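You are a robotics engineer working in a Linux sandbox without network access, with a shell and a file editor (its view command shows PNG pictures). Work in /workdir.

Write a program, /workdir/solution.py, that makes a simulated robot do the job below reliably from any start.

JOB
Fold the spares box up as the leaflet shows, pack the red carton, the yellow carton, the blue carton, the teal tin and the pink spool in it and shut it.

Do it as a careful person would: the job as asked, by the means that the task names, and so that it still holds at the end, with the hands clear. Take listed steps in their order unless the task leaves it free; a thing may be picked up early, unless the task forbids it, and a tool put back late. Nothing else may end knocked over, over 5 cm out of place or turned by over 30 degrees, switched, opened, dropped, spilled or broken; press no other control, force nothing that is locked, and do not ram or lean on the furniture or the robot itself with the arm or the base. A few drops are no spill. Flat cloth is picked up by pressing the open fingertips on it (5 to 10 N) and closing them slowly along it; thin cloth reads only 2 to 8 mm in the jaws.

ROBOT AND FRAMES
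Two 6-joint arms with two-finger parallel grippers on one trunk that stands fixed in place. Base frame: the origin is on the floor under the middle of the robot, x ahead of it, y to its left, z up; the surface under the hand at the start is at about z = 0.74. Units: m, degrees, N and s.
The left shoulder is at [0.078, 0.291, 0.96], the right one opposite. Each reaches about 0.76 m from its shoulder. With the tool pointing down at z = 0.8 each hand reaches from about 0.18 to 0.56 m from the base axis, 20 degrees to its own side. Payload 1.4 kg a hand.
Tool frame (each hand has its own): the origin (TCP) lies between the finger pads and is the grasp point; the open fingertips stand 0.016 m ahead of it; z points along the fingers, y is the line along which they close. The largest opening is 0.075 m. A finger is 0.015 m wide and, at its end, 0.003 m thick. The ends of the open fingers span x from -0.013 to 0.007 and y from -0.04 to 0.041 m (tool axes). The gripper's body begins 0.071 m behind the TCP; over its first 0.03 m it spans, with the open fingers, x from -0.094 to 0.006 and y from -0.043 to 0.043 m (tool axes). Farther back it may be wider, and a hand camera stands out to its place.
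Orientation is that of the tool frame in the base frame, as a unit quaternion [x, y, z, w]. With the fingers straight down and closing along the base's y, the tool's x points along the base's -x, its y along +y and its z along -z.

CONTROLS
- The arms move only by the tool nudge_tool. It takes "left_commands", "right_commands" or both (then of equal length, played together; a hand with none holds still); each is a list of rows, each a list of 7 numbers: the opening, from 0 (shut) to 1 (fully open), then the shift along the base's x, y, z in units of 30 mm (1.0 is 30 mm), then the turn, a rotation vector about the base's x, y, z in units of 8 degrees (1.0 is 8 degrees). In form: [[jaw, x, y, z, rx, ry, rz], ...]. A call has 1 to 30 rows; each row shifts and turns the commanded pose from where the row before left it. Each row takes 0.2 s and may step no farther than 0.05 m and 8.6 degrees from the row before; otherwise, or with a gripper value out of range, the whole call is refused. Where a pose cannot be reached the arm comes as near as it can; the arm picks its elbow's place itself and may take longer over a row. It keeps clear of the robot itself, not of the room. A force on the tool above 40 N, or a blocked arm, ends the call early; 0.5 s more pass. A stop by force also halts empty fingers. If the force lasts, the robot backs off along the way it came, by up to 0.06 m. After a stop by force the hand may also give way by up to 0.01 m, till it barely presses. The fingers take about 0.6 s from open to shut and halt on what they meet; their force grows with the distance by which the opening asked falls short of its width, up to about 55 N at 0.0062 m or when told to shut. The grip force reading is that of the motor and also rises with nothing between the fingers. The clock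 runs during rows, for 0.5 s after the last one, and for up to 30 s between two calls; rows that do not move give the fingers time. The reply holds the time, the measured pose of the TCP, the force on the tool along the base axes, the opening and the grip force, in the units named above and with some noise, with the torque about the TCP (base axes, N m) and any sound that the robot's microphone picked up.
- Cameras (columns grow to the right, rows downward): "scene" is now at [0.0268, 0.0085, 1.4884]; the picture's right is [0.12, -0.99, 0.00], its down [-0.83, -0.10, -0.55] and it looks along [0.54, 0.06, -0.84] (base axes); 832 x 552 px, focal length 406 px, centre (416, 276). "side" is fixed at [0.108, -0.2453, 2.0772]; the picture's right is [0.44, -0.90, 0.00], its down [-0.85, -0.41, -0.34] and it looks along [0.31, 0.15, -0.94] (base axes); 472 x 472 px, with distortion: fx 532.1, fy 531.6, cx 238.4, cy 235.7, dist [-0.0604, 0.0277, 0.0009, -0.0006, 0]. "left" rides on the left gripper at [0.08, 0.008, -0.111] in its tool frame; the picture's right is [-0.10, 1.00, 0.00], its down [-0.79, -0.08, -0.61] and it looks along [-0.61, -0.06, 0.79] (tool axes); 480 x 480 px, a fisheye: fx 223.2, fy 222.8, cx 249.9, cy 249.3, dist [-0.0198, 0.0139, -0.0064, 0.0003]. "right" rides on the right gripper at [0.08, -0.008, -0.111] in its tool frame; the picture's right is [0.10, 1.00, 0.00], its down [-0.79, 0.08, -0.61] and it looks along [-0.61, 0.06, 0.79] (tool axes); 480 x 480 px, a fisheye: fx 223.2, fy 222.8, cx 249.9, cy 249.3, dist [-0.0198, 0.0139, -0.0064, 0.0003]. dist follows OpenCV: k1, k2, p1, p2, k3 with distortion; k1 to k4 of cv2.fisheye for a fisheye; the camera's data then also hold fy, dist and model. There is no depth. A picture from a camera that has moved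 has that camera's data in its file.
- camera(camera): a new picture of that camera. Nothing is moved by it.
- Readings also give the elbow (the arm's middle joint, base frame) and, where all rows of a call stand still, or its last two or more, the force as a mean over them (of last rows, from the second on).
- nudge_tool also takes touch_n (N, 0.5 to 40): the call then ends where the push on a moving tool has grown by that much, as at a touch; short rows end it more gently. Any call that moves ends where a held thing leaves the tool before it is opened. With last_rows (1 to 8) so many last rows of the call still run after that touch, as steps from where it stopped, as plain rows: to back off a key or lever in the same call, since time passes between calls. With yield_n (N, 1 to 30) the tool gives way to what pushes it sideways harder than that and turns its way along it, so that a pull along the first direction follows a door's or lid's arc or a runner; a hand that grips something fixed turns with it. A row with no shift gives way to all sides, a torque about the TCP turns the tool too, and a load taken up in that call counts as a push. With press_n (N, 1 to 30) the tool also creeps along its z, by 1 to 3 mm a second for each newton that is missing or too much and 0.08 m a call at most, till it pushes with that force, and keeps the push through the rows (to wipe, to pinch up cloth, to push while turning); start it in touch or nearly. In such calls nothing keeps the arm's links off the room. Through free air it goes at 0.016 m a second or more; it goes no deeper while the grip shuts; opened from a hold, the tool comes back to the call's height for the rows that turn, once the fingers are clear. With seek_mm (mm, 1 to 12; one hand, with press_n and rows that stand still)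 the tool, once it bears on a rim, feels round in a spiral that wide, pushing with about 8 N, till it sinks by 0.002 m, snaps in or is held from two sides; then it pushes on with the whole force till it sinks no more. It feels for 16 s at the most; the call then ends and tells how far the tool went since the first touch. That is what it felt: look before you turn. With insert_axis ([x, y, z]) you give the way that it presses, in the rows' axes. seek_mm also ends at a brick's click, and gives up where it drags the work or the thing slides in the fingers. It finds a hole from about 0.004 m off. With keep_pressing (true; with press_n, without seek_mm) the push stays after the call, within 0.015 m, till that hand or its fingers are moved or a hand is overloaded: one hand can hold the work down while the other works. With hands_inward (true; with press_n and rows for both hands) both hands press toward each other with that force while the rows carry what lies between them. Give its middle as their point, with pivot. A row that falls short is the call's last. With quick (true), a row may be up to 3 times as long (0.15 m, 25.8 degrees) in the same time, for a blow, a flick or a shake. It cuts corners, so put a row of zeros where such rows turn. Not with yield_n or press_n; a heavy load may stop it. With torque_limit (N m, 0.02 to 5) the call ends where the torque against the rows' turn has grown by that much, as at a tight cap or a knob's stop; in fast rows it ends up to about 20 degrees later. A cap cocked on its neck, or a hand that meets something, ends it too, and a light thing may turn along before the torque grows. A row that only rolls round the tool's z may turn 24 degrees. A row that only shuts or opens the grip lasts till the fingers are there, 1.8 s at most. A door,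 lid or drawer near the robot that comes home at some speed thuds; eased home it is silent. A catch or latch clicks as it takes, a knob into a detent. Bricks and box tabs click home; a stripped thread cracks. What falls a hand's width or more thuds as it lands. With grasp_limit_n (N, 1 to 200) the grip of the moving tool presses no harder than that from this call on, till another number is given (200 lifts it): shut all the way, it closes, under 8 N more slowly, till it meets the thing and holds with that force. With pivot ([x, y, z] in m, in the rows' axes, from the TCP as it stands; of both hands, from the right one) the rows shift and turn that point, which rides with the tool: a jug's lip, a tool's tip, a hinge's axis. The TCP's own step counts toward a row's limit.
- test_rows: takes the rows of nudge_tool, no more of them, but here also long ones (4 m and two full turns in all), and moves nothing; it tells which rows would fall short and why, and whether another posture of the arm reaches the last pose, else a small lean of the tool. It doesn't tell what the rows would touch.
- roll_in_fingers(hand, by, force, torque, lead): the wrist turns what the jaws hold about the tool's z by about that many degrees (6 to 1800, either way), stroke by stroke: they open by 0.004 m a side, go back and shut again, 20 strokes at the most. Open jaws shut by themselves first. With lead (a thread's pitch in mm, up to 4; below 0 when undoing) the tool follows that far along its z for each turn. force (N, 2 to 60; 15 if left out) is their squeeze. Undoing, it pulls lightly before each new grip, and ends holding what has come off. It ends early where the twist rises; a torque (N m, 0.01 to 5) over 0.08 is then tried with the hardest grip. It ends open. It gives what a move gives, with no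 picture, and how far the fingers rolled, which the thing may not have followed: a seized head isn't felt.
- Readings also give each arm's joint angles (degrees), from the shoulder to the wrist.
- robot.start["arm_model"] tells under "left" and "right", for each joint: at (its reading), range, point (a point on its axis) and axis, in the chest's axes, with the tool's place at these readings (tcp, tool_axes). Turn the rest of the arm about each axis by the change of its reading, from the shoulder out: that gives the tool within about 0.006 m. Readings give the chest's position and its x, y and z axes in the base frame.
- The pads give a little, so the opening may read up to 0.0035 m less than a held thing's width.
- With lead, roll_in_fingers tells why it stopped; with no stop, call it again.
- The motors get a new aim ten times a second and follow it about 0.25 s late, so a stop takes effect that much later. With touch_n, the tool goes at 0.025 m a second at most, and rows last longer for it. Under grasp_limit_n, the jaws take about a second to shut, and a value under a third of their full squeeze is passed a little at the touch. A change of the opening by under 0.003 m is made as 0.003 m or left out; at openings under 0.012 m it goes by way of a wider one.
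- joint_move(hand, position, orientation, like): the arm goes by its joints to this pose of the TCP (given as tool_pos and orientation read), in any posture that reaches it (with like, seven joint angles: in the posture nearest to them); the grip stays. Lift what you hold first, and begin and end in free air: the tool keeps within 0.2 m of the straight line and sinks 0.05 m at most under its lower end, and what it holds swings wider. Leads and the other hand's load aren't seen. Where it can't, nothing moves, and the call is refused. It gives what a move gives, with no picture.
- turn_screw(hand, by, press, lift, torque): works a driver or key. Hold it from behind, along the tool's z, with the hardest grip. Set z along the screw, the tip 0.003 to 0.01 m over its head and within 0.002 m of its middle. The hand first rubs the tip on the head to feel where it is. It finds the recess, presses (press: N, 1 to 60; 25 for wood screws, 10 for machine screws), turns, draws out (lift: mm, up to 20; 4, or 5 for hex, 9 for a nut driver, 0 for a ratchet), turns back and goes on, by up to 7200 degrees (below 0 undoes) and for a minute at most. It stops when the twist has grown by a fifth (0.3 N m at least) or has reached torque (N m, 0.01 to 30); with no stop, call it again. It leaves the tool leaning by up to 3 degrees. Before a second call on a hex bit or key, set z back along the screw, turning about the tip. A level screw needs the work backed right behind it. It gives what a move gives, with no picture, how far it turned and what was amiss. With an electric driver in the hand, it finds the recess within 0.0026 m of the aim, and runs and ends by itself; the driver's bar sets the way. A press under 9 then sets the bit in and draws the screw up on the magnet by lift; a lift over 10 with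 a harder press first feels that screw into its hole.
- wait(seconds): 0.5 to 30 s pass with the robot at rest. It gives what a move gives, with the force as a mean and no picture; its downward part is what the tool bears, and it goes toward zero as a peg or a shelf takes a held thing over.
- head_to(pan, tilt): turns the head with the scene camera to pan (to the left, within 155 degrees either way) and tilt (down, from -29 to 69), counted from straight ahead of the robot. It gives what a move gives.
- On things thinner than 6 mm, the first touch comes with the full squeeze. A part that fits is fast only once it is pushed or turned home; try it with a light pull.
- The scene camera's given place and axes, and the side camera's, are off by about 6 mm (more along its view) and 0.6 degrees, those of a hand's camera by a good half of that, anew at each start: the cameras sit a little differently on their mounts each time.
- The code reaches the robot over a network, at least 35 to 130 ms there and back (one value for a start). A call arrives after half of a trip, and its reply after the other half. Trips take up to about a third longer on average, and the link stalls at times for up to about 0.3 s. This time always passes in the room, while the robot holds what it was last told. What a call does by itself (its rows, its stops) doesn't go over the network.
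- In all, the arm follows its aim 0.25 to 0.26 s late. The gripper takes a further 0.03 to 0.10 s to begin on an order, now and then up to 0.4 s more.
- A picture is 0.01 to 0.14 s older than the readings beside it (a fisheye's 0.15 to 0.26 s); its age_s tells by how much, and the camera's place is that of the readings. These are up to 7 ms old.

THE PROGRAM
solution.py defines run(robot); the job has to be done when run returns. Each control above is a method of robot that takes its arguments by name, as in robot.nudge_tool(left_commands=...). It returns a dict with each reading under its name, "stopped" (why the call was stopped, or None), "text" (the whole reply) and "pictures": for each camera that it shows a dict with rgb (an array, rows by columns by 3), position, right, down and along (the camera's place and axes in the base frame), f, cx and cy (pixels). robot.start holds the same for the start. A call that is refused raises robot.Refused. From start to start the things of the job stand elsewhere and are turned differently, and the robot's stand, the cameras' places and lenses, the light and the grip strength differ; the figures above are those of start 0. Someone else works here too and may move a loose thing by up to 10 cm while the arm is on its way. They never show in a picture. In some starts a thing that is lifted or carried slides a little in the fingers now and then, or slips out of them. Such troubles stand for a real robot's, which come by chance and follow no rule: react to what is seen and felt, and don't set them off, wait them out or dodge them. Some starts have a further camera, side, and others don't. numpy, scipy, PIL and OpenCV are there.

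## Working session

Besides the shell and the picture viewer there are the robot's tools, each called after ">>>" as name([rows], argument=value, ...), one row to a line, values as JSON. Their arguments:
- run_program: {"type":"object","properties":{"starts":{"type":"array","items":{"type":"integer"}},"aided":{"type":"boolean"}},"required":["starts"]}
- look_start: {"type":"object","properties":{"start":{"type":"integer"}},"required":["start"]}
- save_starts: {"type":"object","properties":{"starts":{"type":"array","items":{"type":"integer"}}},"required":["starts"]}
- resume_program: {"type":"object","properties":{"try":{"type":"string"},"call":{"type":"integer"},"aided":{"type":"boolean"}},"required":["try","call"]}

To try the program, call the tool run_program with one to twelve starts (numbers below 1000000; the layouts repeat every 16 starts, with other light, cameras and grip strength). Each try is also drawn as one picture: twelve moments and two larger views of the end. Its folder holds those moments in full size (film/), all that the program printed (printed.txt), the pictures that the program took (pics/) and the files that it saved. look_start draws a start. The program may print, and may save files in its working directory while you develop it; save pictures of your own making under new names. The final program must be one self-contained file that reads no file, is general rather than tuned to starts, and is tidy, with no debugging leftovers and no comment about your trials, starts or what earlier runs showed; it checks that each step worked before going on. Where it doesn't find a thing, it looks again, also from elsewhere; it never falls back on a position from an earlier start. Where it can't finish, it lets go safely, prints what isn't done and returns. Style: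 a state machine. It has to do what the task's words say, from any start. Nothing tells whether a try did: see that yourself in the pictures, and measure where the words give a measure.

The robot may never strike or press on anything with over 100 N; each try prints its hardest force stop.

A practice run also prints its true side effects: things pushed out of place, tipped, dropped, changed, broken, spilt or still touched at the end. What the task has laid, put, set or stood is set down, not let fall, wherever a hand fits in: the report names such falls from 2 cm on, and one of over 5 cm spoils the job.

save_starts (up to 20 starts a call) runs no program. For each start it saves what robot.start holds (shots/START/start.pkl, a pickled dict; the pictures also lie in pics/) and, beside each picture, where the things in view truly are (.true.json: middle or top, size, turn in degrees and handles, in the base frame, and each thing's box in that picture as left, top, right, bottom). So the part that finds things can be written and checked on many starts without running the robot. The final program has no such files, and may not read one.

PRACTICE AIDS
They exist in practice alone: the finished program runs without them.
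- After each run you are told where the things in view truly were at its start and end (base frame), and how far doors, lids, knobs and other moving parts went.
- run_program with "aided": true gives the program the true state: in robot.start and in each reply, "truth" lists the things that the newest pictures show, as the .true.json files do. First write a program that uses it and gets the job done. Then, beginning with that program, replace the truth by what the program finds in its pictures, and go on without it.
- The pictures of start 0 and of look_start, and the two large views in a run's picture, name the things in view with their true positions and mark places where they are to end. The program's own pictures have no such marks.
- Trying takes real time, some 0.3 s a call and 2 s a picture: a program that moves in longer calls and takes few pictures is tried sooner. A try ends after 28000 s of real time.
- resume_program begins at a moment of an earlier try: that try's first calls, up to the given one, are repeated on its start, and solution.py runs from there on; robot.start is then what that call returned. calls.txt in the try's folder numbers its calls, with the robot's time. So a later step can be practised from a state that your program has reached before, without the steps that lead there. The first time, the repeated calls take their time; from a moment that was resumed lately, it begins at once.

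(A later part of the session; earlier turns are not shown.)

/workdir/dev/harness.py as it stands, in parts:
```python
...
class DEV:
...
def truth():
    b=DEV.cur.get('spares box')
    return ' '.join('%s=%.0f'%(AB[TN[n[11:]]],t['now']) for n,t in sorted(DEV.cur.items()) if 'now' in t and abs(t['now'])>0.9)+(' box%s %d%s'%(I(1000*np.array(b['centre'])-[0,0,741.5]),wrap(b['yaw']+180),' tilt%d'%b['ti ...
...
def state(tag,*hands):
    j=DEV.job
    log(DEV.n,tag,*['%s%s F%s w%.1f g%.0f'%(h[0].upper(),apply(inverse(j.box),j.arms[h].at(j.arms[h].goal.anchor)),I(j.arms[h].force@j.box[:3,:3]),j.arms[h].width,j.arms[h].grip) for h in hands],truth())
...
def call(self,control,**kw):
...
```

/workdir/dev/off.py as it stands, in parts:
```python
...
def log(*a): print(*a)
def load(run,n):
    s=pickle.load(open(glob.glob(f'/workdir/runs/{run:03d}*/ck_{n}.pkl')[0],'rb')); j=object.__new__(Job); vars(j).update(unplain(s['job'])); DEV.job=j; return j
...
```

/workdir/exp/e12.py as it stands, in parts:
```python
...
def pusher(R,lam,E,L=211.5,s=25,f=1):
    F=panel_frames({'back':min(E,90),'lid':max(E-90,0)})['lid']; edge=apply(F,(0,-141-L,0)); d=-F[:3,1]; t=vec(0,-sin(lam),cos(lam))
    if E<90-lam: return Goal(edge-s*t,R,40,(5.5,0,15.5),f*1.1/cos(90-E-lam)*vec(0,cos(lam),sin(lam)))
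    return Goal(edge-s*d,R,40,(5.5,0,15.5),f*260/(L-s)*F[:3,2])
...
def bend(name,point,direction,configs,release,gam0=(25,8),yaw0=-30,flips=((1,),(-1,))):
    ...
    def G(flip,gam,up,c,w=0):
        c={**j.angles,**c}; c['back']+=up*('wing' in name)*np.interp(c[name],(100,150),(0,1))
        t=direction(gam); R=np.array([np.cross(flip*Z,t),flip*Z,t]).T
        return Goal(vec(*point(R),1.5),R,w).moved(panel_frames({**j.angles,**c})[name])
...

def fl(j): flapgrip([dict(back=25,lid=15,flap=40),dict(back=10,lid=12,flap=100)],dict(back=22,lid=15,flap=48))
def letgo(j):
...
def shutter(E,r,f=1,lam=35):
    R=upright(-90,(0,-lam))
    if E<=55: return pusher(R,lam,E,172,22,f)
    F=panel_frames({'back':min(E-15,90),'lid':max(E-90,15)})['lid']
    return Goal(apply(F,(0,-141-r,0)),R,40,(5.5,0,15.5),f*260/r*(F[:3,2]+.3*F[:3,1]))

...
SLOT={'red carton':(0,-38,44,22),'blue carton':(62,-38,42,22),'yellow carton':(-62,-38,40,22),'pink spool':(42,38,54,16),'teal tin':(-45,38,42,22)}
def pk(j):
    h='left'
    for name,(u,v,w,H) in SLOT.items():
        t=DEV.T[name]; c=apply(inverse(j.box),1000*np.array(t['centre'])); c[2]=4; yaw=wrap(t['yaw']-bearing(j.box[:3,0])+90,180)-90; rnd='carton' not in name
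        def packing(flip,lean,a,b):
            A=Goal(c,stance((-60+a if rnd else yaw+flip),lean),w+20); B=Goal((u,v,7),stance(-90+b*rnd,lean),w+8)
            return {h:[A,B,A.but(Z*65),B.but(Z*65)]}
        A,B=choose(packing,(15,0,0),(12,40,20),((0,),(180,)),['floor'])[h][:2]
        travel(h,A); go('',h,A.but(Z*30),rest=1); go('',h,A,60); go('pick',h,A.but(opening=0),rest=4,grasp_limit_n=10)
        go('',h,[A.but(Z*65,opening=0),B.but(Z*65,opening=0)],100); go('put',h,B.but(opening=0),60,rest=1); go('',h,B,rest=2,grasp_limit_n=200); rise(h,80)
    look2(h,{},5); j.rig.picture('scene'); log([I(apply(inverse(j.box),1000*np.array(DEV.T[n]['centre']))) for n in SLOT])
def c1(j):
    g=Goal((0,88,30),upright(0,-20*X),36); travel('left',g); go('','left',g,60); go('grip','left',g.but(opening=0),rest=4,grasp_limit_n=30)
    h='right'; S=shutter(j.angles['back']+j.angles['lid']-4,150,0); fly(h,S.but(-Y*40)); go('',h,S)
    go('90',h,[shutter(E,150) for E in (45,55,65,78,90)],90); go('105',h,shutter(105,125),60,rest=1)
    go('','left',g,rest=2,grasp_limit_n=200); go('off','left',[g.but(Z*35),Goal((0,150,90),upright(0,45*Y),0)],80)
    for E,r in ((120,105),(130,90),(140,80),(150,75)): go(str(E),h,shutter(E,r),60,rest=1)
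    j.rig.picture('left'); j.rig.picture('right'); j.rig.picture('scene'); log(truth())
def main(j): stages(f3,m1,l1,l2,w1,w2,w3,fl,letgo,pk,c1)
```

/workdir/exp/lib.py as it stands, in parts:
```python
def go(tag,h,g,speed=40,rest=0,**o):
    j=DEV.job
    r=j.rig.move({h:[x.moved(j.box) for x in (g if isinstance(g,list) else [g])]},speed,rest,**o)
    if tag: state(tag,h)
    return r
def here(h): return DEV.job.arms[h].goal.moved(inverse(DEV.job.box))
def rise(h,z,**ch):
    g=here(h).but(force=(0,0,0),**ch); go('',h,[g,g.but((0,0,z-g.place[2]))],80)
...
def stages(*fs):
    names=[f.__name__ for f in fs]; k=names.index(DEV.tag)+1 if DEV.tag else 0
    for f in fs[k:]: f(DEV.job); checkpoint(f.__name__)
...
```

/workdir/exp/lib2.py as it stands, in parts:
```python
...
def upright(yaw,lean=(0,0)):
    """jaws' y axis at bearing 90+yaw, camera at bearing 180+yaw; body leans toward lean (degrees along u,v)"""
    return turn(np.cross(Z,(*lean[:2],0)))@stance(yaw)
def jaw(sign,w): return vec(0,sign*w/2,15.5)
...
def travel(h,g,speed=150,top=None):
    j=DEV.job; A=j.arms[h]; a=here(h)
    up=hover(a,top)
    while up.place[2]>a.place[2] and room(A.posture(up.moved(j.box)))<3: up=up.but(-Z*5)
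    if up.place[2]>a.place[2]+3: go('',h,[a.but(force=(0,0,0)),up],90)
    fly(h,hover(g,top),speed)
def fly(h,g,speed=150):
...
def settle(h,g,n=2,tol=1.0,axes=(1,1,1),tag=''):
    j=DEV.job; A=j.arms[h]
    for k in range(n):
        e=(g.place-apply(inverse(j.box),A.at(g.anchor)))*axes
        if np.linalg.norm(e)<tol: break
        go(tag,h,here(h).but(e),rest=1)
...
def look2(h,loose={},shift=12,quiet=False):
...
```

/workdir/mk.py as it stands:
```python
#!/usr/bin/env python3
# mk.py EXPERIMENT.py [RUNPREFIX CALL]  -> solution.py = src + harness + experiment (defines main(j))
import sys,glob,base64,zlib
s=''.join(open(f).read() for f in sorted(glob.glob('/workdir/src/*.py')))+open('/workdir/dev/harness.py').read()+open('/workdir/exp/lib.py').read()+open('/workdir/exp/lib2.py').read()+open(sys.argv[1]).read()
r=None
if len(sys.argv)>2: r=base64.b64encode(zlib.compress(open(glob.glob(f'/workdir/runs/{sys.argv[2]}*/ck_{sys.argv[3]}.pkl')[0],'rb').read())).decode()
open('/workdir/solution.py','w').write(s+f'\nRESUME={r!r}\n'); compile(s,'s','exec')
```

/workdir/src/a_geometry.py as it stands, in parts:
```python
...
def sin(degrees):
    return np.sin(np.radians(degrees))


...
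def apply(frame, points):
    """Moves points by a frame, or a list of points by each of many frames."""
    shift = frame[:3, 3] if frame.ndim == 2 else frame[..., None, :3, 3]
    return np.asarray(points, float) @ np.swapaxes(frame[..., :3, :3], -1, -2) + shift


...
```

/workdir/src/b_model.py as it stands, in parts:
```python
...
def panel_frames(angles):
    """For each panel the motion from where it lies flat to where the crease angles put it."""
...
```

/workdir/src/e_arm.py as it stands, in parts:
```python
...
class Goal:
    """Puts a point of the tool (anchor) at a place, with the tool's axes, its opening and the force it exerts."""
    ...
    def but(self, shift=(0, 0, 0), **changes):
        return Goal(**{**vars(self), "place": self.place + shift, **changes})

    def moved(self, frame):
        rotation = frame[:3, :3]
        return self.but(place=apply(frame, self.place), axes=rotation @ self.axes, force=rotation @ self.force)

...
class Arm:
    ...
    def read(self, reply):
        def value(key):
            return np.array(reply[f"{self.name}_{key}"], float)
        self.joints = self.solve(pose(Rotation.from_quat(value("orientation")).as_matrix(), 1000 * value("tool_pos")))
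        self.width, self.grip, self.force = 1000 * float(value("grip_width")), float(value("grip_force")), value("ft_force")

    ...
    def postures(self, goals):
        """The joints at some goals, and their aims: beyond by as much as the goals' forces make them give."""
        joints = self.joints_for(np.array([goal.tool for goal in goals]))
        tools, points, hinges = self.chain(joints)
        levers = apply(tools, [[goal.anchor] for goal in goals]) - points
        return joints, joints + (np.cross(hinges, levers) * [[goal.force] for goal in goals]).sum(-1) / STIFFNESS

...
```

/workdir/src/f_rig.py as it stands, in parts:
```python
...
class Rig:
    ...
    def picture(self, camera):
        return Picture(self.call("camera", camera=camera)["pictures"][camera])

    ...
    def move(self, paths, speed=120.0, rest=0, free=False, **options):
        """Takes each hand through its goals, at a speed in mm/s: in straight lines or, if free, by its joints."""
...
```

```bash
cd /workdir && ./lq; python3 dev/mont.py s500 -3 -2 -1
```

```text
== 062_start11
  plan bending 0.3 (np.float64(1.0),) [27 17 448 -118 -42] {}
394 carry L[-108.4   49.5   17.7] F[0 1 7] w2.3 g37 BW=23 L=19 Fl=-16 box[430 -121 0] -43
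  look 1 55 0.54 [0 -11 -2 0 0 0] BW 26(23) L 16(19) Wf 81(81)
400 grip R[ 104.8 -214.8  129.6] F[1 -1 1] w2.2 g34 BW=23 Wf=82 L=19 Fl=-16 box[430 -121 0] -43
401 at R[  83.6 -202.6  140.1] F[1 1 1] w2.2 g33 BW=29 Wf=119 L=19 Fl=-16 box[430 -121 0] -43
402 at R[  70.3 -196.9  146.5] F[1 0 0] w2.8 g38 Wf=158 L=20 Fl=-19 box[433 -121 4] -42 tilt2
FW=89 Wf=158 L=20 Fl=-19 box[433 -121 4] -42 tilt2
  look 5 47 0.53 [1 -1 5 0 0 1] BW 32(25) L 11(18) Wf 90(90)
  route right 4 9 0
  plan bending 0.0 (np.float64(-1.0),) [25 10 441 -111 -29] {}
410 carry L[-87.5  53.5  17.3] F[0 2 6] w2.3 g33 BW=25 L=17 Fl=-16 box[445 -122 0] -31
  look 7 66 0.64 [1 11 3 0 0 1] BW 30(25) L 12(18) Wn 71(76)
416 grip R[-105.5 -212.2  131.4] F[2 0 2] w2.3 g34 BW=26 L=18 Fl=-16 Wn=75 box[446 -122 0] -30
417 at R[ -83.9 -205.4  137.3] F[-2 0 0] w2.3 g34 BW=28 Wf=90 L=20 Fl=-16 Wn=118 box[447 -122 0] -30
418 at R[ -68.8 -211.2  134.3] F[-2 1 2] w3.1 g34 BW=29 Wf=90 L=22 Fl=-24 Wn=157 box[449 -123 0] -30
BW=29 Wf=90 L=22 Fl=-24 Wn=157 box[449 -123 0] -30
  look 11 60 0.59 [1 0 -4 0 0 0] BW 29(27) L 14(16) Wn 87(89)
  route right 16 6 0
CHECKPOINT 425 w3 t=1000
  plan bending 0.0 (1,) [15 10 450 -117 -15] {}
426 carry L[-91.1  58.7  17.6] F[2 1 5] w2.3 g33 BW=27 L=16 Fl=-16 box[452 -122 0] -18
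  look 13 68 0.60 [-1 4 3 0 0 0] BW 29(27) L 13(16) Fl -19(-16)
432 grip R[  -0.5 -281.4  150.7] F[0 0 0] w2.3 g34 BW=26 Wf=90 L=16 Fl=-14 Wn=89 box[452 -122 0] -18
433 at R[  -1.4 -271.   155.8] F[0 0 2] w2.3 g35 BW=21 Wf=90 L=22 Fl=36 Wn=89 box[452 -122 2] -18 tilt1
434 at R[  -1.  -292.    94.9] F[0 -1 1] w2.3 g34 Wf=90 L=20 Fl=98 Wn=89 box[452 -122 4] -18 tilt2
FW=89 Wf=90 L=20 Fl=98 Wn=89 box[452 -122 4] -18 tilt2
  look 17 87 0.71 [-2 4 -4 0 1 -1] BW 18(18) L 18(19) Fl 51(50)
CHECKPOINT 441 fl t=1030
442 carry L[-93.9  52.6  17.8] F[3 -1 5] w2.3 g32 BW=17 Fl=50 box[409 -105 6] -5 tilt3
  look 19 68 0.62 [1 1 -1 0 0 0] BW 15(15) L 18(17) Fl 50(50)
CHECKPOINT 446 letgo t=1037
  plan packing 0.2 (0,) [22 0 0] {}
451 pick L[-136.8  200.6    3. ] F[-1 1 1] w1.0 g0 BW=15 L=17 Fl=50 Wn=89 box[399 -100 0] -4
454 put L[ -0.7 -41.7  10.6] F[1 0 1] w1.0 g0 BW=15 L=17 box[399 -100 0] -4
  plan packing 3.1 (0,) [37 0 0] {}
461 pick L[109.1 191.    4.2] F[-1 0 0] w41.3 g8 BW=15 L=17 Fl=50 Wn=89 box[399 -100 0] -4
463 put L[ 59.7 -42.   10. ] F[3 -2 -1] w41.3 g8 BW=15 Wf=90 box[400 -100 0] -4
   ! 464 ['heard: crack']
  plan packing 0.0 (0,) [15 0 0] {}
470 pick L[-47.5 184.2   4.3] F[0 1 0] w39.4 g14 BW=14 L=17 Fl=50 box[404 -100 0] -5
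472 put L[-63.9 -43.3   9.2] F[0 0 -1] w39.4 g14 BW=14 Wn=89 box[401 -100 0] -4
  plan packing 0.0 (0,) [17 0 1] {}
479 pick L[ 49.9 273.2   2.3] F[0 1 0] w52.6 g12 BW=15 L=17 Fl=50 Wn=89 box[398 -99 0] -4
481 put L[39.2 33.3  9. ] F[-1 0 0] w52.6 g13 BW=14 Wf=90 box[398 -99 0] -4
  plan packing 0.0 (0,) [15 0 0] {}
488 pick L[-61.4 258.3   2.3] F[-1 0 0] w40.7 g14 BW=15 L=17 Fl=50 Wn=89 box[398 -99 0] -4
490 put L[-49.6  33.7   6.9] F[0 0 0] w40.7 g14 BW=14 Wn=89 box[398 -99 0] -4
  look 21 46 0.47 [-1 1 1 0 0 0] 
['[-154 269 11]', '[50 -37 14]', '[-73 -37 14]', '[32 34 11]', '[-57 41 14]']
CHECKPOINT 495 pk t=1164
499 grip L[-6.5 84.  28.8] F[1 -1 2] w9.0 g35 BW=14 L=17 Fl=50 box[396 -107 0] -5
502 90 R[  -1.2 -105.3  199.1] F[2 -2 1] w40.0 g0 BW=60 Wf=90 L=36 Fl=50 Wn=89 box[397 -107 0] -5
503 105 R[ -1.6 -59.8 172.9] F[0 0 1] w40.0 g0 BW=72 Wf=90 L=41 Fl=50 Wn=89 box[397 -107 0] -5
505 off L[ -4.6 144.5  90.7] F[0 0 0] w0.0 g38 BW=72 Wf=90 L=41 Fl=50 Wn=89 box[397 -107 0] -5
506 120 R[ -0.8 -39.2 144.9] F[-1 -1 1] w40.0 g0 BW=81 Wf=90 L=45 Fl=50 Wn=89 box[397 -107 0] -5
507 130 R[ -1.3 -34.  121. ] F[0 -1 1] w40.0 g0 BW=88 Wf=90 L=45 Fl=50 Wn=89 box[397 -107 0] -5
508 140 R[ -1.8 -31.4 102.6] F[-1 -1 2] w40.0 g0 BW=90 Wf=90 L=52 Fl=50 Wn=89 box[397 -107 0] -5
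509 150 R[ -1.  -28.6  88.9] F[1 0 3] w40.0 g0 BW=90 Wf=90 L=63 Fl=50 Wn=89 box[397 -107 0] -5
BW=90 Wf=90 L=63 Fl=50 Wn=89 box[397 -107 0] -5
CHECKPOINT 512 c1 t=1199
```

```bash
cd /workdir
python3 - <<'EOF'
s=open('/workdir/exp/e12.py').read()
s=s.replace("up*('wing' in name)*","up*")
s=s.replace("dict(back=10,lid=12,flap=100)],dict(back=22,lid=15,flap=48))","dict(back=12,lid=15,flap=100),dict(back=0,lid=10,flap=158)],dict(back=14,lid=15,flap=95))")
s=s.replace("go('',h,B,rest=2,grasp_limit_n=200)","go('',h,B,rest=2)").replace("t=DEV.T[name];","j.rig.picture('scene'); t=DEV.T[name];")
s=s.replace("for name,(u,v,w,H) in SLOT.items():","for name,(u,v,w,H) in 2*list(SLOT.items()):").replace("        def packing","        if c[1]<90: continue\n        def packing")
s=s[:s.index('def main')]+'''
def c2(j):
    R=upright(0,(-15,22))
    def T(L,th,r=20,f=1):
        F=panel_frames(dict(back=90,lid=L,flap=th))['flap']; return Goal(apply(F,(0,-313-r,0)),R,0,jaw(-1,5.4),F[:3,2]*f*2)
    def both(tag,l,r): j.rig.move({'left':l.moved(j.box),'right':r.moved(j.box)},30,1); state(tag,'left','right')
    go('','left',T(68,84,f=0).but(Y*15),80,rest=1); go('158','right',shutter(156,75),rest=1)
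    go('touch','left',T(68,102),30,rest=1)
    both('75',T(75,102),shutter(163,75)); both('82',T(81,100),shutter(170,75)); j.rig.picture('left')
    both('85',T(81,90,f=0).but((0,15,15)),shutter(175,90)); go('180','right',shutter(180,150),rest=1)
    go('press','right',shutter(180,150).but(force=-10*Z),rest=2); j.rig.picture('left')
    rise('right',150); j.rig.call('wait',seconds=3); j.rig.picture('left'); j.rig.picture('scene'); log(truth())
def main(j): stages(f3,m1,l1,l2,w1,w2,w3,fl,letgo,pk,c1,c2)
'''
open('/workdir/exp/e12.py','w').write(s)
EOF
./mk.py exp/e12.py 062 425; cat > /tmp/t.py <<'EOF'
exec(open('/workdir/dev/off.py').read())
j=load(62,425)
_c=choose
def choose(*a,**k):
    k['most']=1e9; P=_c(*a,**k); print(j.arms['right'].postures([g.moved(P['box']) for g in P['right']])[0]); raise KeyError
try: fl(j)
except KeyError: pass
EOF
python3 /tmp/t.py
```

```text
  plan bending 0.3 (1,) [23 9 460 -117 -2] {}
[[-35.4  34.   87.3  57.3 -52.5 -22.8]
 [-21.   15.9 102.8  38.5 -18.4 -12.5]
 [ -9.9  13.4 112.3  26.3   6.9 -10.9]
 [  0.8  19.2 119.9  12.3  32.6 -11.2]
 [  9.6  33.  122.2  -3.3  59.1 -15.3]
 [ 12.2  59.6 125.3 -77.5  79.  -67.3]
 [  9.2  31.6 122.   -1.3  57.2 -14.5]
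 [ -0.1  17.5 118.6  15.4  29.5 -10.7]
 [-38.6  34.2  82.4  65.6 -52.2 -27.7]
 [  2.6  13.2 118.   22.   30.6  -7.6]]
```

>>> resume_program(try="062_start11", call=425, aided=true)

```text
start 11: the program ran to its end; ended at 1260 s after 122 calls; force stops 0; side effects: spares lid is still touched; picture: runs/063_start11/film.png
truly, at the start (base frame, m): spares box middle [0.439, -0.161, 0.741], turned -179.0 degrees; red carton middle [0.283, 0.11, 0.751], turned -91.0 degrees; spares box inside top [0.439, -0.163, 0.743], turned -179.0 degrees; yellow carton middle [0.372, 0.09, 0.751], turned -105.0 degrees; blue carton middle [0.527, 0.086, 0.751], turned -97.0 degrees; teal tin middle [0.365, 0.164, 0.751], turned -97.0 degrees; pink spool middle [0.477, 0.172, 0.748], turned -100.0 degrees; spares box right side middle [0.313, -0.163, 0.741], turned to 0.0 degrees (shut 90.0, open 0.0); spares box right back ear middle [0.316, -0.279, 0.741], turned to 0.0 degrees (shut 90.0, open 0.0); spares box right front ear middle [0.311, -0.046, 0.741], turned to -0.0 degrees (shut 90.0, open 0.0); spares box back wall middle [0.442, -0.277, 0.741], turned to -0.0 degrees (shut 90.0, open 0.0); spares box front wall middle [0.437, -0.045, 0.741], turned to -0.0 degrees (shut 90.0, open 0.0); spares box wall top middle [0.437, -0.017, 0.741], turned to -0.0 degrees (shut 90.0, open 0.0); spares box inner wall middle [0.436, 0.011, 0.741], turned to 0.0 degrees (shut 90.0, open 0.0); spares box left side middle [0.566, -0.159, 0.741], turned to 0.0 degrees (shut 90.0, open 0.0); spares box left back ear middle [0.568, -0.274, 0.741], turned to 0.0 degrees (shut 90.0, open 0.0)
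truly, at the end (base frame, m): spares box middle [0.407, -0.066, 0.741], turned 178.0 degrees; red carton middle [0.401, -0.107, 0.754], turned -91.0 degrees; spares box inside top [0.407, -0.068, 0.743], turned 178.0 degrees; yellow carton middle [0.341, -0.105, 0.754], turned -91.0 degrees; blue carton middle [0.461, -0.107, 0.754], turned -91.0 degrees; teal tin middle [0.359, -0.047, 0.754], turned -85.0 degrees; pink spool middle [0.448, -0.035, 0.751], turned -129.0 degrees; spares box wall top middle [0.41, 0.023, 0.791], turned to 89.8 degrees (shut 90.0, open 0.0); spares box lid flap middle [0.409, 0.014, 0.775], turned to 88.8 degrees (shut 90.0, open 0.0); spares box inner wall middle [0.41, 0.019, 0.766], turned to 89.3 degrees (shut 90.0, open 0.0); spares box front wall middle [0.41, 0.026, 0.766], turned to 89.4 degrees (shut 90.0, open 0.0); spares box right front ear middle [0.337, 0.024, 0.766], turned to 89.6 degrees (shut 90.0, open 0.0); spares box lid middle [0.407, -0.073, 0.793], turned to 90.7 degrees (shut 90.0, open 0.0); spares box right lid wing middle [0.31, -0.066, 0.774], turned to 89.1 degrees (shut 90.0, open 0.0); spares box right side middle [0.306, -0.063, 0.766], turned to 89.5 degrees (shut 90.0, open 0.0); spares box left lid wing middle [0.504, -0.072, 0.774], turned to 90.3 degrees (shut 90.0, open 0.0)
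truly, parts that move: spares box right side turns from 90 (shut) to 0 (open) degrees: 0 at the start, 0 to 91.6 on the way, 89.5 at the end; spares box right back ear turns from 90 (shut) to 0 (open) degrees: 0 at the start, 0 to 90.1 on the way, 90.1 at the end; spares box right front ear turns from 90 (shut) to 0 (open) degrees: -0 at the start, -0 to 89.6 on the way, 89.6 at the end; spares box back wall turns from 90 (shut) to 0 (open) degrees: -0 at the start, -0 to 90.5 on the way, 90.5 at the end; spares box front wall turns from 90 (shut) to 0 (open) degrees: -0 at the start, -0 to 89.4 on the way, 89.4 at the end; spares box wall top turns from 90 (shut) to 0 (open) degrees: -0 at the start, -0 to 89.8 on the way, 89.8 at the end; spares box inner wall turns from 90 (shut) to 0 (open) degrees: 0 at the start, 0 to 89.9 on the way, 89.3 at the end; spares box left side turns from 90 (shut) to 0 (open) degrees: 0 at the start, 0 to 89.9 on the way, 89.3 at the end
```

```bash
cd /workdir && ./lq | grep -v "put\|pick\|packing"; python3 dev/mont.py s400 -4 -3 -2 -1
```

```text
== 063_start11
  plan bending 0.3 (1,) [23 9 460 -117 -2] {}
426 carry L[-94.1  57.4  17.4] F[1 1 6] w2.3 g33 BW=27 Wn=89 box[459 -122 0] -5
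  look 1 57 0.55 [-2 2 -2 0 0 -2] BW 28(27) L 15(16) Fl -20(-16)
432 grip R[  -1.  -281.6  149.5] F[0 -1 0] w2.3 g35 BW=26 Wf=90 L=16 Fl=-14 Wn=89 box[459 -122 0] -5
433 at R[   0.5 -269.6  156.5] F[2 -1 1] w2.3 g35 BW=22 Wf=90 L=21 Fl=36 Wn=89 box[459 -123 0] -5
434 at R[  -0.1 -281.   110.7] F[0 0 1] w2.3 g35 BW=11 Wf=90 L=19 Fl=98 Wn=89 box[459 -123 0] -5 tilt1
435 at R[   0.6 -283.1   68.4] F[0 0 0] w2.3 g35 BW=4 Wf=90 L=16 Fl=156 Wn=89 box[459 -122 0] -5
BW=5 Wf=90 L=16 Fl=156 Wn=89 box[459 -122 0] -5
  look 5 62 0.78 [0 4 -3 0 1 0] BW 11(11) L 20(19) Fl 87(87)
  route right 16 19 0
CHECKPOINT 442 fl t=1042
443 carry L[-95.3  53.6  17.6] F[2 -1 4] w2.3 g33 BW=11 Fl=87 box[408 -103 4] -5 tilt2
  look 7 66 0.61 [2 0 0 0 0 0] BW 11(12) L 18(17) Fl 87(87)
CHECKPOINT 447 letgo t=1048
  look 19 38 0.67 [0 3 -4 0 0 1] 
['[-14 -32 14]', '[46 -31 14]', '[-73 -31 14]', '[31 40 11]', '[-57 28 14]']
CHECKPOINT 516 pk t=1203
520 grip L[-1.6 81.1 35.1] F[1 -1 0] w0.0 g41 BW=12 L=17 Fl=87 box[400 -102 0] -5
523 90 R[  -2.2 -105.2  198.7] F[-2 -1 -2] w40.2 g0 BW=58 Wf=90 L=36 Fl=87 Wn=89 box[400 -102 0] -5
524 105 R[ -3.8 -60.1 172.2] F[-2 0 0] w40.2 g0 BW=70 Wf=90 L=41 Fl=87 Wn=89 box[400 -102 0] -5
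526 off L[ -4.5 142.7  90.5] F[-4 0 1] w0.0 g43 BW=67 Wf=90 L=39 Fl=87 Wn=89 box[401 -89 0] -4
527 120 R[ -2.9 -40.5 141.7] F[1 -1 -1] w40.3 g0 BW=75 Wf=90 L=43 Fl=87 Wn=89 box[401 -89 0] -4
528 130 R[ -2.  -35.4 120.9] F[0 -1 1] w40.2 g0 BW=80 Wf=90 L=46 Fl=87 Wn=89 box[401 -89 0] -4
529 140 R[ -2.3 -31.7 102.3] F[2 -2 0] w40.2 g0 BW=86 Wf=90 L=47 Fl=87 Wn=89 box[401 -89 0] -4
530 150 R[ -2.1 -29.4  88.8] F[-1 -1 2] w40.2 g0 BW=90 L=51 Fl=87 Wn=89 box[401 -89 0] -4
BW=90 L=51 Fl=87 Wn=89 box[401 -89 0] -4
CHECKPOINT 533 c1 t=1237
535 158 R[ -1.9 -27.5  84.7] F[-2 0 4] w40.2 g0 BW=90 L=55 Fl=86 Wn=89 box[401 -89 0] -4
536 touch L[-5.5 71.2 89.2] F[0 2 -2] w0.0 g44 BW=90 L=54 Fl=112 Wn=89 box[401 -89 0] -4
537 75 L[-5.3 70.2 74.8] F[0 2 1] w0.0 g44 R[ -2.  -25.2  80.6] F[-2 -4 8] w40.1 g0 BW=90 L=59 Fl=120 Wn=89 box[401 -89 0] -4
538 82 L[-6.2 80.  55.7] F[1 4 0] w0.0 g43 R[ -2.1 -22.6  75.7] F[-2 -4 10] w40.1 g0 BW=90 L=66 Fl=112 Wn=89 box[401 -89 0] -4
540 85 L[ -9.6 101.8  60.9] F[0 1 -2] w0.0 g43 R[ 0.9 -9.9 65.2] F[-1 -3 7] w40.2 g0 BW=90 L=81 Fl=108 box[404 -81 0] -3
541 180 R[ 4.3 54.9 56.1] F[-1 -2 2] w40.3 g0 BW=90 Wf=90 L=92 Fl=89 Wn=89 box[407 -66 0] -2
542 press R[ 3.3 53.1 52.5] F[1 -2 9] w40.3 g0 BW=90 Wf=90 L=92 Fl=89 Wn=89 box[407 -66 0] -2
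BW=88 Wf=90 L=91 Fl=89 Wn=89 box[407 -66 0] -2
CHECKPOINT 547 c2 t=1260
```

View /tmp/a.png

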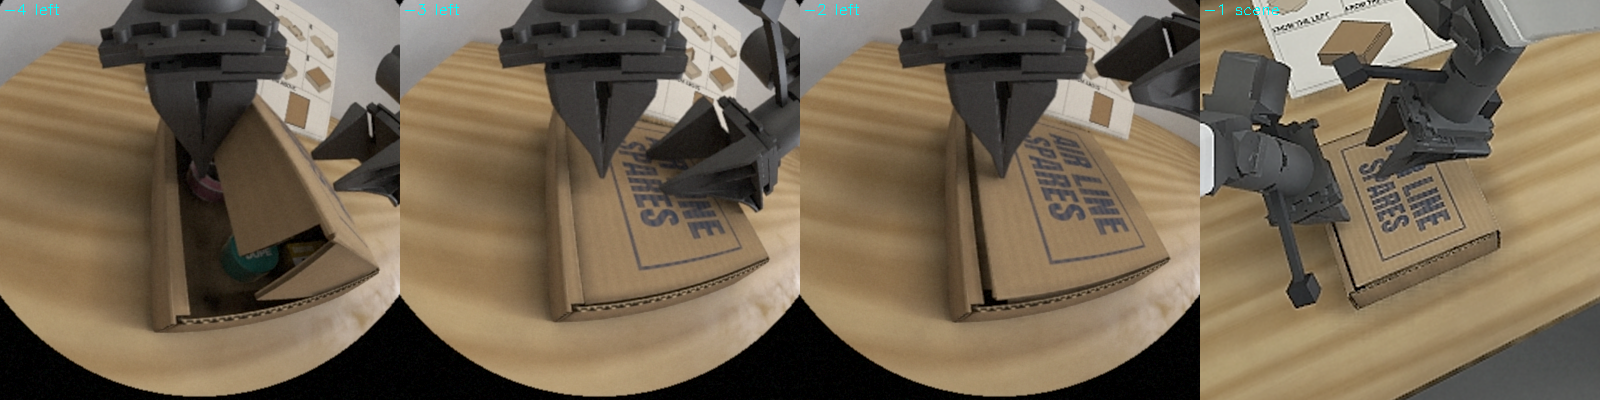

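```bash
cd /workdir
python3 - <<'EOF'
s=open('/workdir/exp/e12.py').read()
s=s[:s.index('def main')]+'''
def c3(j):
    go('','right',here('right').but((0,-120,80)),100)
    for dz in (5,10,20,40): go('up','left',here('left').but(Z*dz),rest=2)
    for k in range(3): j.rig.call('wait',seconds=10); j.rig.picture('left'); log(truth())
def main(j): stages(f3,m1,l1,l2,w1,w2,w3,fl,letgo,pk,c1,c2,c3)
'''
open('/workdir/exp/e12.py','w').write(s)
EOF
./mk.py exp/e12.py 063 547
```

```text
(no output)
```

>>> resume_program(try="063_start11", call=547, aided=true)

```text
start 11: the program ran to its end; ended at 1301 s after 11 calls; force stops 0; side effects: none; picture: runs/064_start11/film.png
truly, at the start (base frame, m): spares box middle [0.439, -0.161, 0.741], turned -179.0 degrees; red carton middle [0.283, 0.11, 0.751], turned -91.0 degrees; spares box inside top [0.439, -0.163, 0.743], turned -179.0 degrees; yellow carton middle [0.372, 0.09, 0.751], turned -105.0 degrees; blue carton middle [0.527, 0.086, 0.751], turned -97.0 degrees; teal tin middle [0.365, 0.164, 0.751], turned -97.0 degrees; pink spool middle [0.477, 0.172, 0.748], turned -100.0 degrees; spares box right side middle [0.313, -0.163, 0.741], turned to 0.0 degrees (shut 90.0, open 0.0); spares box right back ear middle [0.316, -0.279, 0.741], turned to 0.0 degrees (shut 90.0, open 0.0); spares box right front ear middle [0.311, -0.046, 0.741], turned to -0.0 degrees (shut 90.0, open 0.0); spares box back wall middle [0.442, -0.277, 0.741], turned to -0.0 degrees (shut 90.0, open 0.0); spares box front wall middle [0.437, -0.045, 0.741], turned to -0.0 degrees (shut 90.0, open 0.0); spares box wall top middle [0.437, -0.017, 0.741], turned to -0.0 degrees (shut 90.0, open 0.0); spares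 box inner wall middle [0.436, 0.011, 0.741], turned to 0.0 degrees (shut 90.0, open 0.0); spares box left side middle [0.566, -0.159, 0.741], turned to 0.0 degrees (shut 90.0, open 0.0); spares box left back ear middle [0.568, -0.274, 0.741], turned to 0.0 degrees (shut 90.0, open 0.0)
truly, at the end (base frame, m): spares box middle [0.407, -0.066, 0.741], turned 178.0 degrees; red carton middle [0.401, -0.107, 0.754], turned -91.0 degrees; yellow carton middle [0.341, -0.105, 0.754], turned -91.0 degrees; blue carton middle [0.461, -0.107, 0.754], turned -91.0 degrees; teal tin middle [0.359, -0.047, 0.754], turned -85.0 degrees; pink spool middle [0.448, -0.035, 0.751], turned -129.0 degrees; spares box lid flap middle [0.409, 0.014, 0.793], turned to 90.9 degrees (shut 90.0, open 0.0); spares box wall top middle [0.41, 0.023, 0.791], turned to 89.8 degrees (shut 90.0, open 0.0); spares box lid middle [0.407, -0.074, 0.802], turned to 85.8 degrees (shut 90.0, open 0.0); spares box inner wall middle [0.41, 0.019, 0.766], turned to 89.3 degrees (shut 90.0, open 0.0); spares box front wall middle [0.41, 0.026, 0.766], turned to 89.4 degrees (shut 90.0, open 0.0); spares box right front ear middle [0.337, 0.024, 0.766], turned to 89.6 degrees (shut 90.0, open 0.0); spares box right lid wing middle [0.31, -0.066, 0.783], turned to 89.1 degrees (shut 90.0, open 0.0); spares box left lid wing middle [0.504, -0.071, 0.783], turned to 90.3 degrees (shut 90.0, open 0.0); spares box right side middle [0.306, -0.063, 0.766], turned to 89.5 degrees (shut 90.0, open 0.0); spares box left side middle [0.509, -0.069, 0.766], turned to 89.5 degrees (shut 90.0, open 0.0)
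truly, parts that move: spares box right side turns from 90 (shut) to 0 (open) degrees: 0 at the start, 0 to 90.6 on the way, 89.5 at the end; spares box right back ear turns from 90 (shut) to 0 (open) degrees: 0 at the start, 0 to 90.1 on the way, 90.1 at the end; spares box right front ear turns from 90 (shut) to 0 (open) degrees: -0 at the start, -0 to 89.6 on the way, 89.6 at the end; spares box back wall turns from 90 (shut) to 0 (open) degrees: -0 at the start, -0 to 90.5 on the way, 86.8 at the end; spares box front wall turns from 90 (shut) to 0 (open) degrees: -0 at the start, -0 to 89.4 on the way, 89.4 at the end; spares box wall top turns from 90 (shut) to 0 (open) degrees: -0 at the start, -0 to 89.8 on the way, 89.8 at the end; spares box inner wall turns from 90 (shut) to 0 (open) degrees: 0 at the start, 0 to 89.9 on the way, 89.3 at the end; spares box left side turns from 90 (shut) to 0 (open) degrees: 0 at the start, 0 to 89.9 on the way, 89.5 at the end
```

```bash
cd /workdir && ./lq
```

```text
== 064_start11
549 up L[-3.8 92.6 75.4] F[0 -1 0] w0.0 g43 BW=87 Wf=90 L=86 Fl=91 Wn=89 box[407 -66 0] -2
550 up L[-6.1 93.6 82.5] F[1 1 -1] w0.0 g43 BW=87 Wf=90 L=86 Fl=91 Wn=89 box[407 -66 0] -2
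551 up L[ -5.3  93.4 103.5] F[0 1 -2] w0.0 g43 BW=87 Wf=90 L=86 Fl=91 Wn=89 box[407 -66 0] -2
552 up L[ -5.   93.2 142.8] F[1 1 -1] w0.0 g43 BW=87 Wf=90 L=86 Fl=91 Wn=89 box[407 -66 0] -2
BW=87 Wf=90 L=86 Fl=91 Wn=89 box[407 -66 0] -2
BW=87 Wf=90 L=86 Fl=91 Wn=89 box[407 -66 0] -2
BW=87 Wf=90 L=86 Fl=91 Wn=89 box[407 -66 0] -2
CHECKPOINT 558 c3 t=1301
```

```bash
cd /workdir
python3 - <<'EOF'
s=open('/workdir/exp/e12.py').read()
s=s.replace("dict(back=12,lid=15,flap=100),dict(back=0,lid=10,flap=158)],dict(back=14,lid=15,flap=95))","dict(back=16,lid=15,flap=122)],dict(back=24,lid=15,flap=75))")
s=s.replace("g=Goal((0,88,30),upright(0,-20*X),36); travel('left',g);","g=Goal((0,90,30),upright(0,-20*X),50); travel('left',g); look2('left',{},6);")
s=s.replace("((120,105),(130,90),(140,80),(150,75))","((120,100),(130,80),(140,60),(152,48))")
s=s[:s.index('def c2')]+'''
def c2(j):
    R=upright(0,(-15,35)); look2('left',{'back':4,'lid':5,'flap':5},8); L0=j.angles['back']+j.angles['lid']-90
    def T(L,th,r=25,f=1):
        F=panel_frames(dict(back=90,lid=L,flap=th))['flap']; return Goal(apply(F,(0,-313-r,0)),R,0,jaw(-1,5.4),F[:3,2]*f*(th-65)/55*250/r)
    def both(tag,l,r): j.rig.move({'left':l.moved(j.box),'right':r.moved(j.box)},30,1); state(tag,'left','right')
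    def S(L): g=shutter(152+L-L0,48); return g.but(force=g.force+4*Y)
    go('','left',T(L0,65).but((0,14,8)),80,rest=1); go('','left',T(L0,75),30)
    both('fold',T(L0,106),S(L0))
    both('75',T(75,106),S(75)); both('82',T(81,102),S(81)); j.rig.picture('left')
    both('off',T(81,90,f=0).but((0,15,15)),shutter(152+81-L0,48))
    g=Goal((0,60,52),R); go('','left',[g.but((0,35,45)),g.but(Z*45),g.but(force=-4*Z)],60); go('press','left',g.but(force=-10*Z),rest=2); j.rig.picture('left')
    rise('right',150); state('');  rise('left',120); j.rig.call('wait',seconds=10); j.rig.picture('left'); j.rig.picture('scene'); log(truth())
def main(j): stages(f3,m1,l1,l2,w1,w2,w3,fl,letgo,pk,c1,c2)
'''
open('/workdir/exp/e12.py','w').write(s)
EOF
./mk.py exp/e12.py 062 425
```

```text
(no output)
```

>>> resume_program(try="062_start11", call=425, aided=true)

```text
start 11: the program ran to its end; ended at 1274 s after 126 calls; force stops 0; side effects: spares flap is still touched; picture: runs/065_start11/film.png
truly, at the start (base frame, m): spares box middle [0.439, -0.161, 0.741], turned -179.0 degrees; red carton middle [0.283, 0.11, 0.751], turned -91.0 degrees; spares box inside top [0.439, -0.163, 0.743], turned -179.0 degrees; yellow carton middle [0.372, 0.09, 0.751], turned -105.0 degrees; blue carton middle [0.527, 0.086, 0.751], turned -97.0 degrees; teal tin middle [0.365, 0.164, 0.751], turned -97.0 degrees; pink spool middle [0.477, 0.172, 0.748], turned -100.0 degrees; spares box right side middle [0.313, -0.163, 0.741], turned to 0.0 degrees (shut 90.0, open 0.0); spares box right back ear middle [0.316, -0.279, 0.741], turned to 0.0 degrees (shut 90.0, open 0.0); spares box right front ear middle [0.311, -0.046, 0.741], turned to -0.0 degrees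 (shut 90.0, open 0.0); spares box back wall middle [0.442, -0.277, 0.741], turned to -0.0 degrees (shut 90.0, open 0.0); spares box front wall middle [0.437, -0.045, 0.741], turned to -0.0 degrees (shut 90.0, open 0.0); spares box wall top middle [0.437, -0.017, 0.741], turned to -0.0 degrees (shut 90.0, open 0.0); spares box inner wall middle [0.436, 0.011, 0.741], turned to 0.0 degrees (shut 90.0, open 0.0); spares box left side middle [0.566, -0.159, 0.741], turned to 0.0 degrees (shut 90.0, open 0.0); spares box left back ear middle [0.568, -0.274, 0.741], turned to 0.0 degrees (shut 90.0, open 0.0)
truly, at the end (base frame, m): spares box middle [0.396, -0.12, 0.741], turned 177.0 degrees; red carton middle [0.39, -0.156, 0.754], turned -93.0 degrees; spares box inside top [0.396, -0.122, 0.743], turned 177.0 degrees; yellow carton middle [0.331, -0.152, 0.754], turned -94.0 degrees; blue carton middle [0.451, -0.158, 0.754], turned -92.0 degrees; teal tin middle [0.351, -0.086, 0.754], turned -124.0 degrees; pink spool middle [0.441, -0.086, 0.751], turned -129.0 degrees; spares box lid flap middle [0.401, -0.035, 0.858], turned to -5.8 degrees (shut 90.0, open 0.0); spares box wall top middle [0.401, -0.032, 0.791], turned to 88.1 degrees (shut 90.0, open 0.0); spares box lid middle [0.395, -0.134, 0.82], turned to 74.8 degrees (shut 90.0, open 0.0); spares box front wall middle [0.401, -0.029, 0.766], turned to 89.4 degrees (shut 90.0, open 0.0); spares box right front ear middle [0.329, -0.028, 0.766], turned to 89.6 degrees (shut 90.0, open 0.0); spares box left lid wing middle [0.493, -0.13, 0.803], turned to 89.4 degrees (shut 90.0, open 0.0); spares box back wall middle [0.391, -0.214, 0.766], turned to 85.3 degrees (shut 90.0, open 0.0); spares box right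 lid wing middle [0.299, -0.12, 0.803], turned to 88.3 degrees (shut 90.0, open 0.0); spares box left back ear middle [0.466, -0.213, 0.766], turned to 89.3 degrees (shut 90.0, open 0.0)
truly, parts that move: spares box right side turns from 90 (shut) to 0 (open) degrees: 0 at the start, 0 to 91.4 on the way, 89.9 at the end; spares box right back ear turns from 90 (shut) to 0 (open) degrees: 0 at the start, 0 to 90 on the way, 89.4 at the end; spares box right front ear turns from 90 (shut) to 0 (open) degrees: -0 at the start, -0 to 89.6 on the way, 89.6 at the end; spares box back wall turns from 90 (shut) to 0 (open) degrees: -0 at the start, -0 to 90.5 on the way, 85.3 at the end; spares box front wall turns from 90 (shut) to 0 (open) degrees: -0 at the start, -0 to 89.5 on the way, 89.4 at the end; spares box wall top turns from 90 (shut) to 0 (open) degrees: -0 at the start, -0 to 89.3 on the way, 88.1 at the end; spares box inner wall turns from 90 (shut) to 0 (open) degrees: 0 at the start, 0 to 91.3 on the way, 91.1 at the end; spares box left side turns from 90 (shut) to 0 (open) degrees: 0 at the start, 0 to 89.9 on the way, 89.4 at the end
```

```bash
cd /workdir && ./lq | grep -v "put\|pick\|packing"; python3 dev/mont.py s400 -4 -3 -2 -1
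```

```text
== 065_start11
  plan bending 0.0 (1,) [15 10 450 -117 -15] {}
426 carry L[-91.   59.2  17.5] F[2 1 7] w2.3 g33 BW=27 L=16 Fl=-16 box[452 -122 0] -18
  look 1 71 0.63 [-1 3 3 0 0 0] BW 27(27) L 16(16) Fl -20(-16)
432 grip R[  -1.  -281.3  150.8] F[2 -2 1] w2.3 g34 BW=26 Wf=90 L=16 Fl=-14 Wn=89 box[452 -122 0] -18
433 at R[  -1.2 -271.   156. ] F[1 0 2] w2.3 g35 BW=21 Wf=90 L=21 Fl=37 Wn=89 box[452 -122 2] -18 tilt1
434 at R[   1.6 -261.5  131. ] F[0 -2 1] w2.3 g34 BW=16 Wf=90 L=22 Fl=120 Wn=89 box[452 -121 2] -18 tilt1
BW=16 Wf=90 L=22 Fl=120 Wn=89 box[452 -121 2] -18 tilt1
  look 5 63 0.64 [-2 9 -4 0 0 -1] BW 21(20) L 19(19) Fl 67(63)
  route right 4 1 0
CHECKPOINT 441 fl t=1033
442 carry L[-98.9  52.6  17.8] F[2 -1 5] w2.3 g32 BW=20 Fl=63 box[404 -104 6] -6 tilt3
  look 7 62 0.58 [1 -1 -2 0 0 0] BW 21(21) L 19(17) Fl 63(63)
CHECKPOINT 446 letgo t=1040
  route left 0 -16 -19
  look 19 35 0.78 [-1 1 -4 0 0 1] 
['[-14 -32 14]', '[47 -30 14]', '[-72 -32 14]', '[33 39 11]', '[-56 34 14]']
CHECKPOINT 515 pk t=1205
  look 22 87 0.75 [0 3 11 0 0 -1] 
521 grip L[-6.3 85.6 29.1] F[-1 0 0] w9.0 g34 BW=22 L=17 Fl=63 box[395 -101 0] -5
524 90 R[  -2.4 -104.8  198.7] F[1 -2 0] w40.1 g0 BW=62 Wf=90 L=33 Fl=63 Wn=89 box[395 -100 0] -5
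525 105 R[ -1.7 -59.6 172.7] F[0 -1 0] w40.1 g0 BW=74 Wf=90 L=38 Fl=63 Wn=89 box[395 -100 0] -5
527 off L[ -4.8 144.4  90.1] F[3 -1 -1] w0.0 g43 BW=74 Wf=90 L=38 Fl=63 Wn=89 box[395 -100 0] -5
528 120 R[ -2.  -41.8 139.8] F[0 -1 1] w40.1 g0 BW=81 Wf=90 L=44 Fl=63 Wn=89 box[395 -100 0] -5
529 130 R[ -2.7 -40.7 112. ] F[-2 -1 2] w40.1 g0 BW=89 Wf=90 L=45 Fl=63 Wn=89 box[395 -100 0] -5
530 140 R[ -2.9 -44.5  89. ] F[1 0 2] w40.1 g0 BW=90 Wf=90 L=55 Fl=63 Wn=89 box[395 -100 0] -5
531 152 R[ -2.9 -49.   72.6] F[1 1 3] w40.1 g0 BW=90 Wf=90 L=70 Fl=62 box[395 -100 0] -5
BW=90 Wf=90 L=70 Fl=62 box[395 -100 0] -5
CHECKPOINT 534 c1 t=1240
  look 27 26 0.39 [0 12 -7 0 0 3] BW 93(90) L 67(70) Fl 60(62)
539 fold L[-6.  62.1 89.7] F[-1 7 0] w0.0 g43 R[-11.2 -48.8  70.7] F[-3 -2 3] w40.0 g0 BW=86 Wf=90 L=81 Fl=72 box[395 -116 0] -3
540 75 L[-5.5 61.4 87.2] F[-1 8 2] w0.0 g43 R[-10.4 -48.8  69.5] F[-4 -5 7] w39.8 g0 BW=86 Wf=90 L=82 Fl=72 box[396 -117 0] -3
541 82 L[-6.1 41.5 77.6] F[0 0 0] w0.0 g43 R[ -8.8 -44.8  64.4] F[-2 -3 5] w40.0 g0 BW=90 Wf=90 L=84 Fl=52 box[396 -120 0] -3
543 off L[-6.5 93.  65.6] F[1 0 0] w0.0 g43 R[ -7.8 -47.5  62.8] F[0 1 4] w40.1 g0 BW=90 L=85 Fl=48 box[396 -120 0] -3
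545 press L[-10.9  59.9  51.9] F[-1 1 10] w0.0 g43 BW=87 L=93 Fl=-27 box[396 -120 0] -3
547  BW=87 Wf=89 L=93 Fl=-32 box[396 -120 0] -3
BW=85 Wf=89 L=75 Fl=-6 Wn=88 box[396 -120 0] -3
CHECKPOINT 551 c2 t=1274
```

View /tmp/a.png

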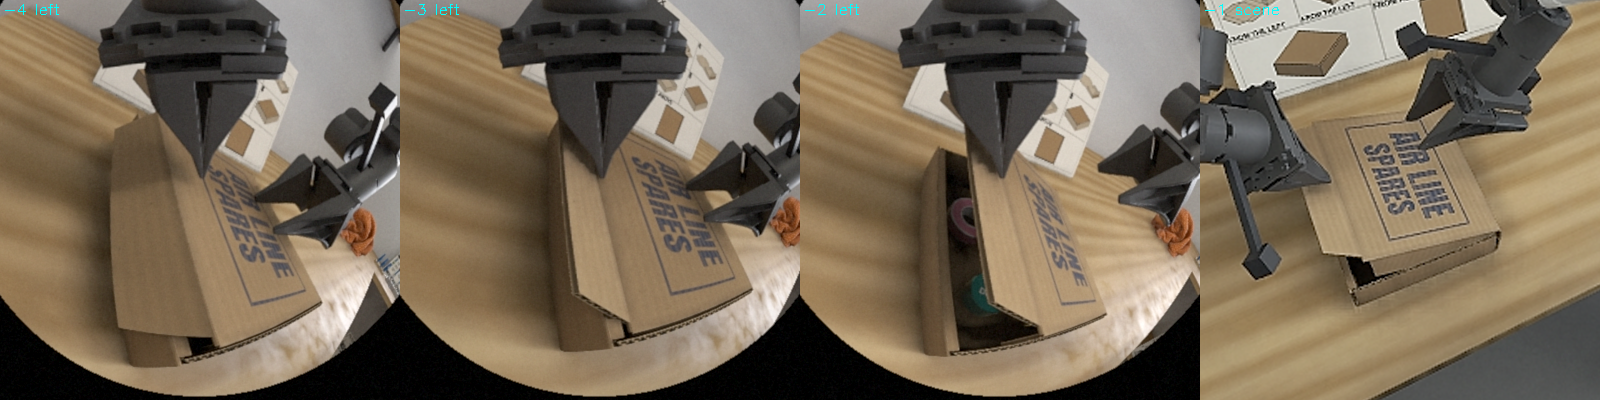

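```bash
cd /workdir
python3 - <<'EOF'
s=open('/workdir/exp/e12.py').read()
s=s.replace("dict(back=16,lid=15,flap=122)],dict(back=24,lid=15,flap=75))","dict(back=16,lid=15,flap=100),dict(back=10,lid=12,flap=141)],dict(back=20,lid=15,flap=86))")
s=s[:s.index('def c1')]+'''
def cup(E,r,w=0,f=1,lam=32):
    R=upright(0,(-5,-lam)); a=jaw(1,w+5.4*(E<140))
    if E<=55: return pusher(R,lam-9,E,172,22,f).but(anchor=a,opening=w)
    F=panel_frames({'back':min(E-15,90),'lid':max(E-90,15)})['lid']
    return Goal(apply(F,(0,-141-r,0)),R,w,a,f*200/r*(F[:3,2]+.2*F[:3,1]))
def c1(j):
    g=Goal((0,90,30),upright(0,-20*X),50); travel('left',g); look2('left',{},6); go('','left',g,60); go('grip','left',g.but(opening=0),rest=4,grasp_limit_n=30)
    h='right'; S=cup(j.angles['back']+j.angles['lid']-4,150,f=0); fly(h,S.but(-Y*40)); go('',h,S)
    go('90',h,[cup(E,150) for E in (45,55,65,78,90)],90); go('105',h,cup(105,125),60,rest=1)
    go('','left',g,rest=2); go('off','left',[g.but(Z*35),Goal((0,150,100),upright(0,(-15,35)),0)],80)
    for E,r,w in ((120,105,40),(130,85,70),(142,72,75),(156,62,72)): go(str(E),h,cup(E,r,w),60,rest=1)
    j.rig.picture('left'); j.rig.picture('right'); j.rig.picture('scene'); log(truth())
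def c2(j):
    R=upright(0,(-15,35)); A=j.arms['right']
    def T(L,th,r=24,f=1):
        F=panel_frames(dict(back=90,lid=L,flap=th)); return Goal(apply(F['flap'],(0,-313-r,0)),R,0,jaw(-1,5.4),F['lid'][:3,1]*f*(th-75)/62*200/r)
    def both(tag,l,r): j.rig.move({'left':l.moved(j.box),'right':r.moved(j.box)},30,1); state(tag,'left','right')
    def S(L,f=0): return cup(90+L,57/sin(L),69).but(force=(0,1.5+f,-3.5))
    go('cup','right',S(67),rest=1); settle('right',S(67),axes=(0,0,1),tol=.5,tag='s'); d=here('right').place-S(67).place
    go('','left',T(67,75).but((0,14,8)),80,rest=1); go('t','left',T(67,80),30)
    both('fold',T(67,106),S(67,2).but(d))
    both('75',T(74,106),S(74,2).but(d)); both('82',T(81,102),S(81,2).but(d)); j.rig.picture('left')
    both('off',T(81,90,f=0).but((0,25,35)),S(81).but(d)); j.rig.picture('left')
    go('90','right',S(91).but(d,force=(0,1.5,-7)),20,rest=2);
    rise('right',150); state('');  rise('left',120); j.rig.call('wait',seconds=10); j.rig.picture('left'); j.rig.picture('scene'); log(truth())
def main(j): stages(f3,m1,l1,l2,w1,w2,w3,fl,letgo,pk,c1,c2)
'''
open('/workdir/exp/e12.py','w').write(s)
EOF
./mk.py exp/e12.py 062 425
```

```text
(no output)
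```

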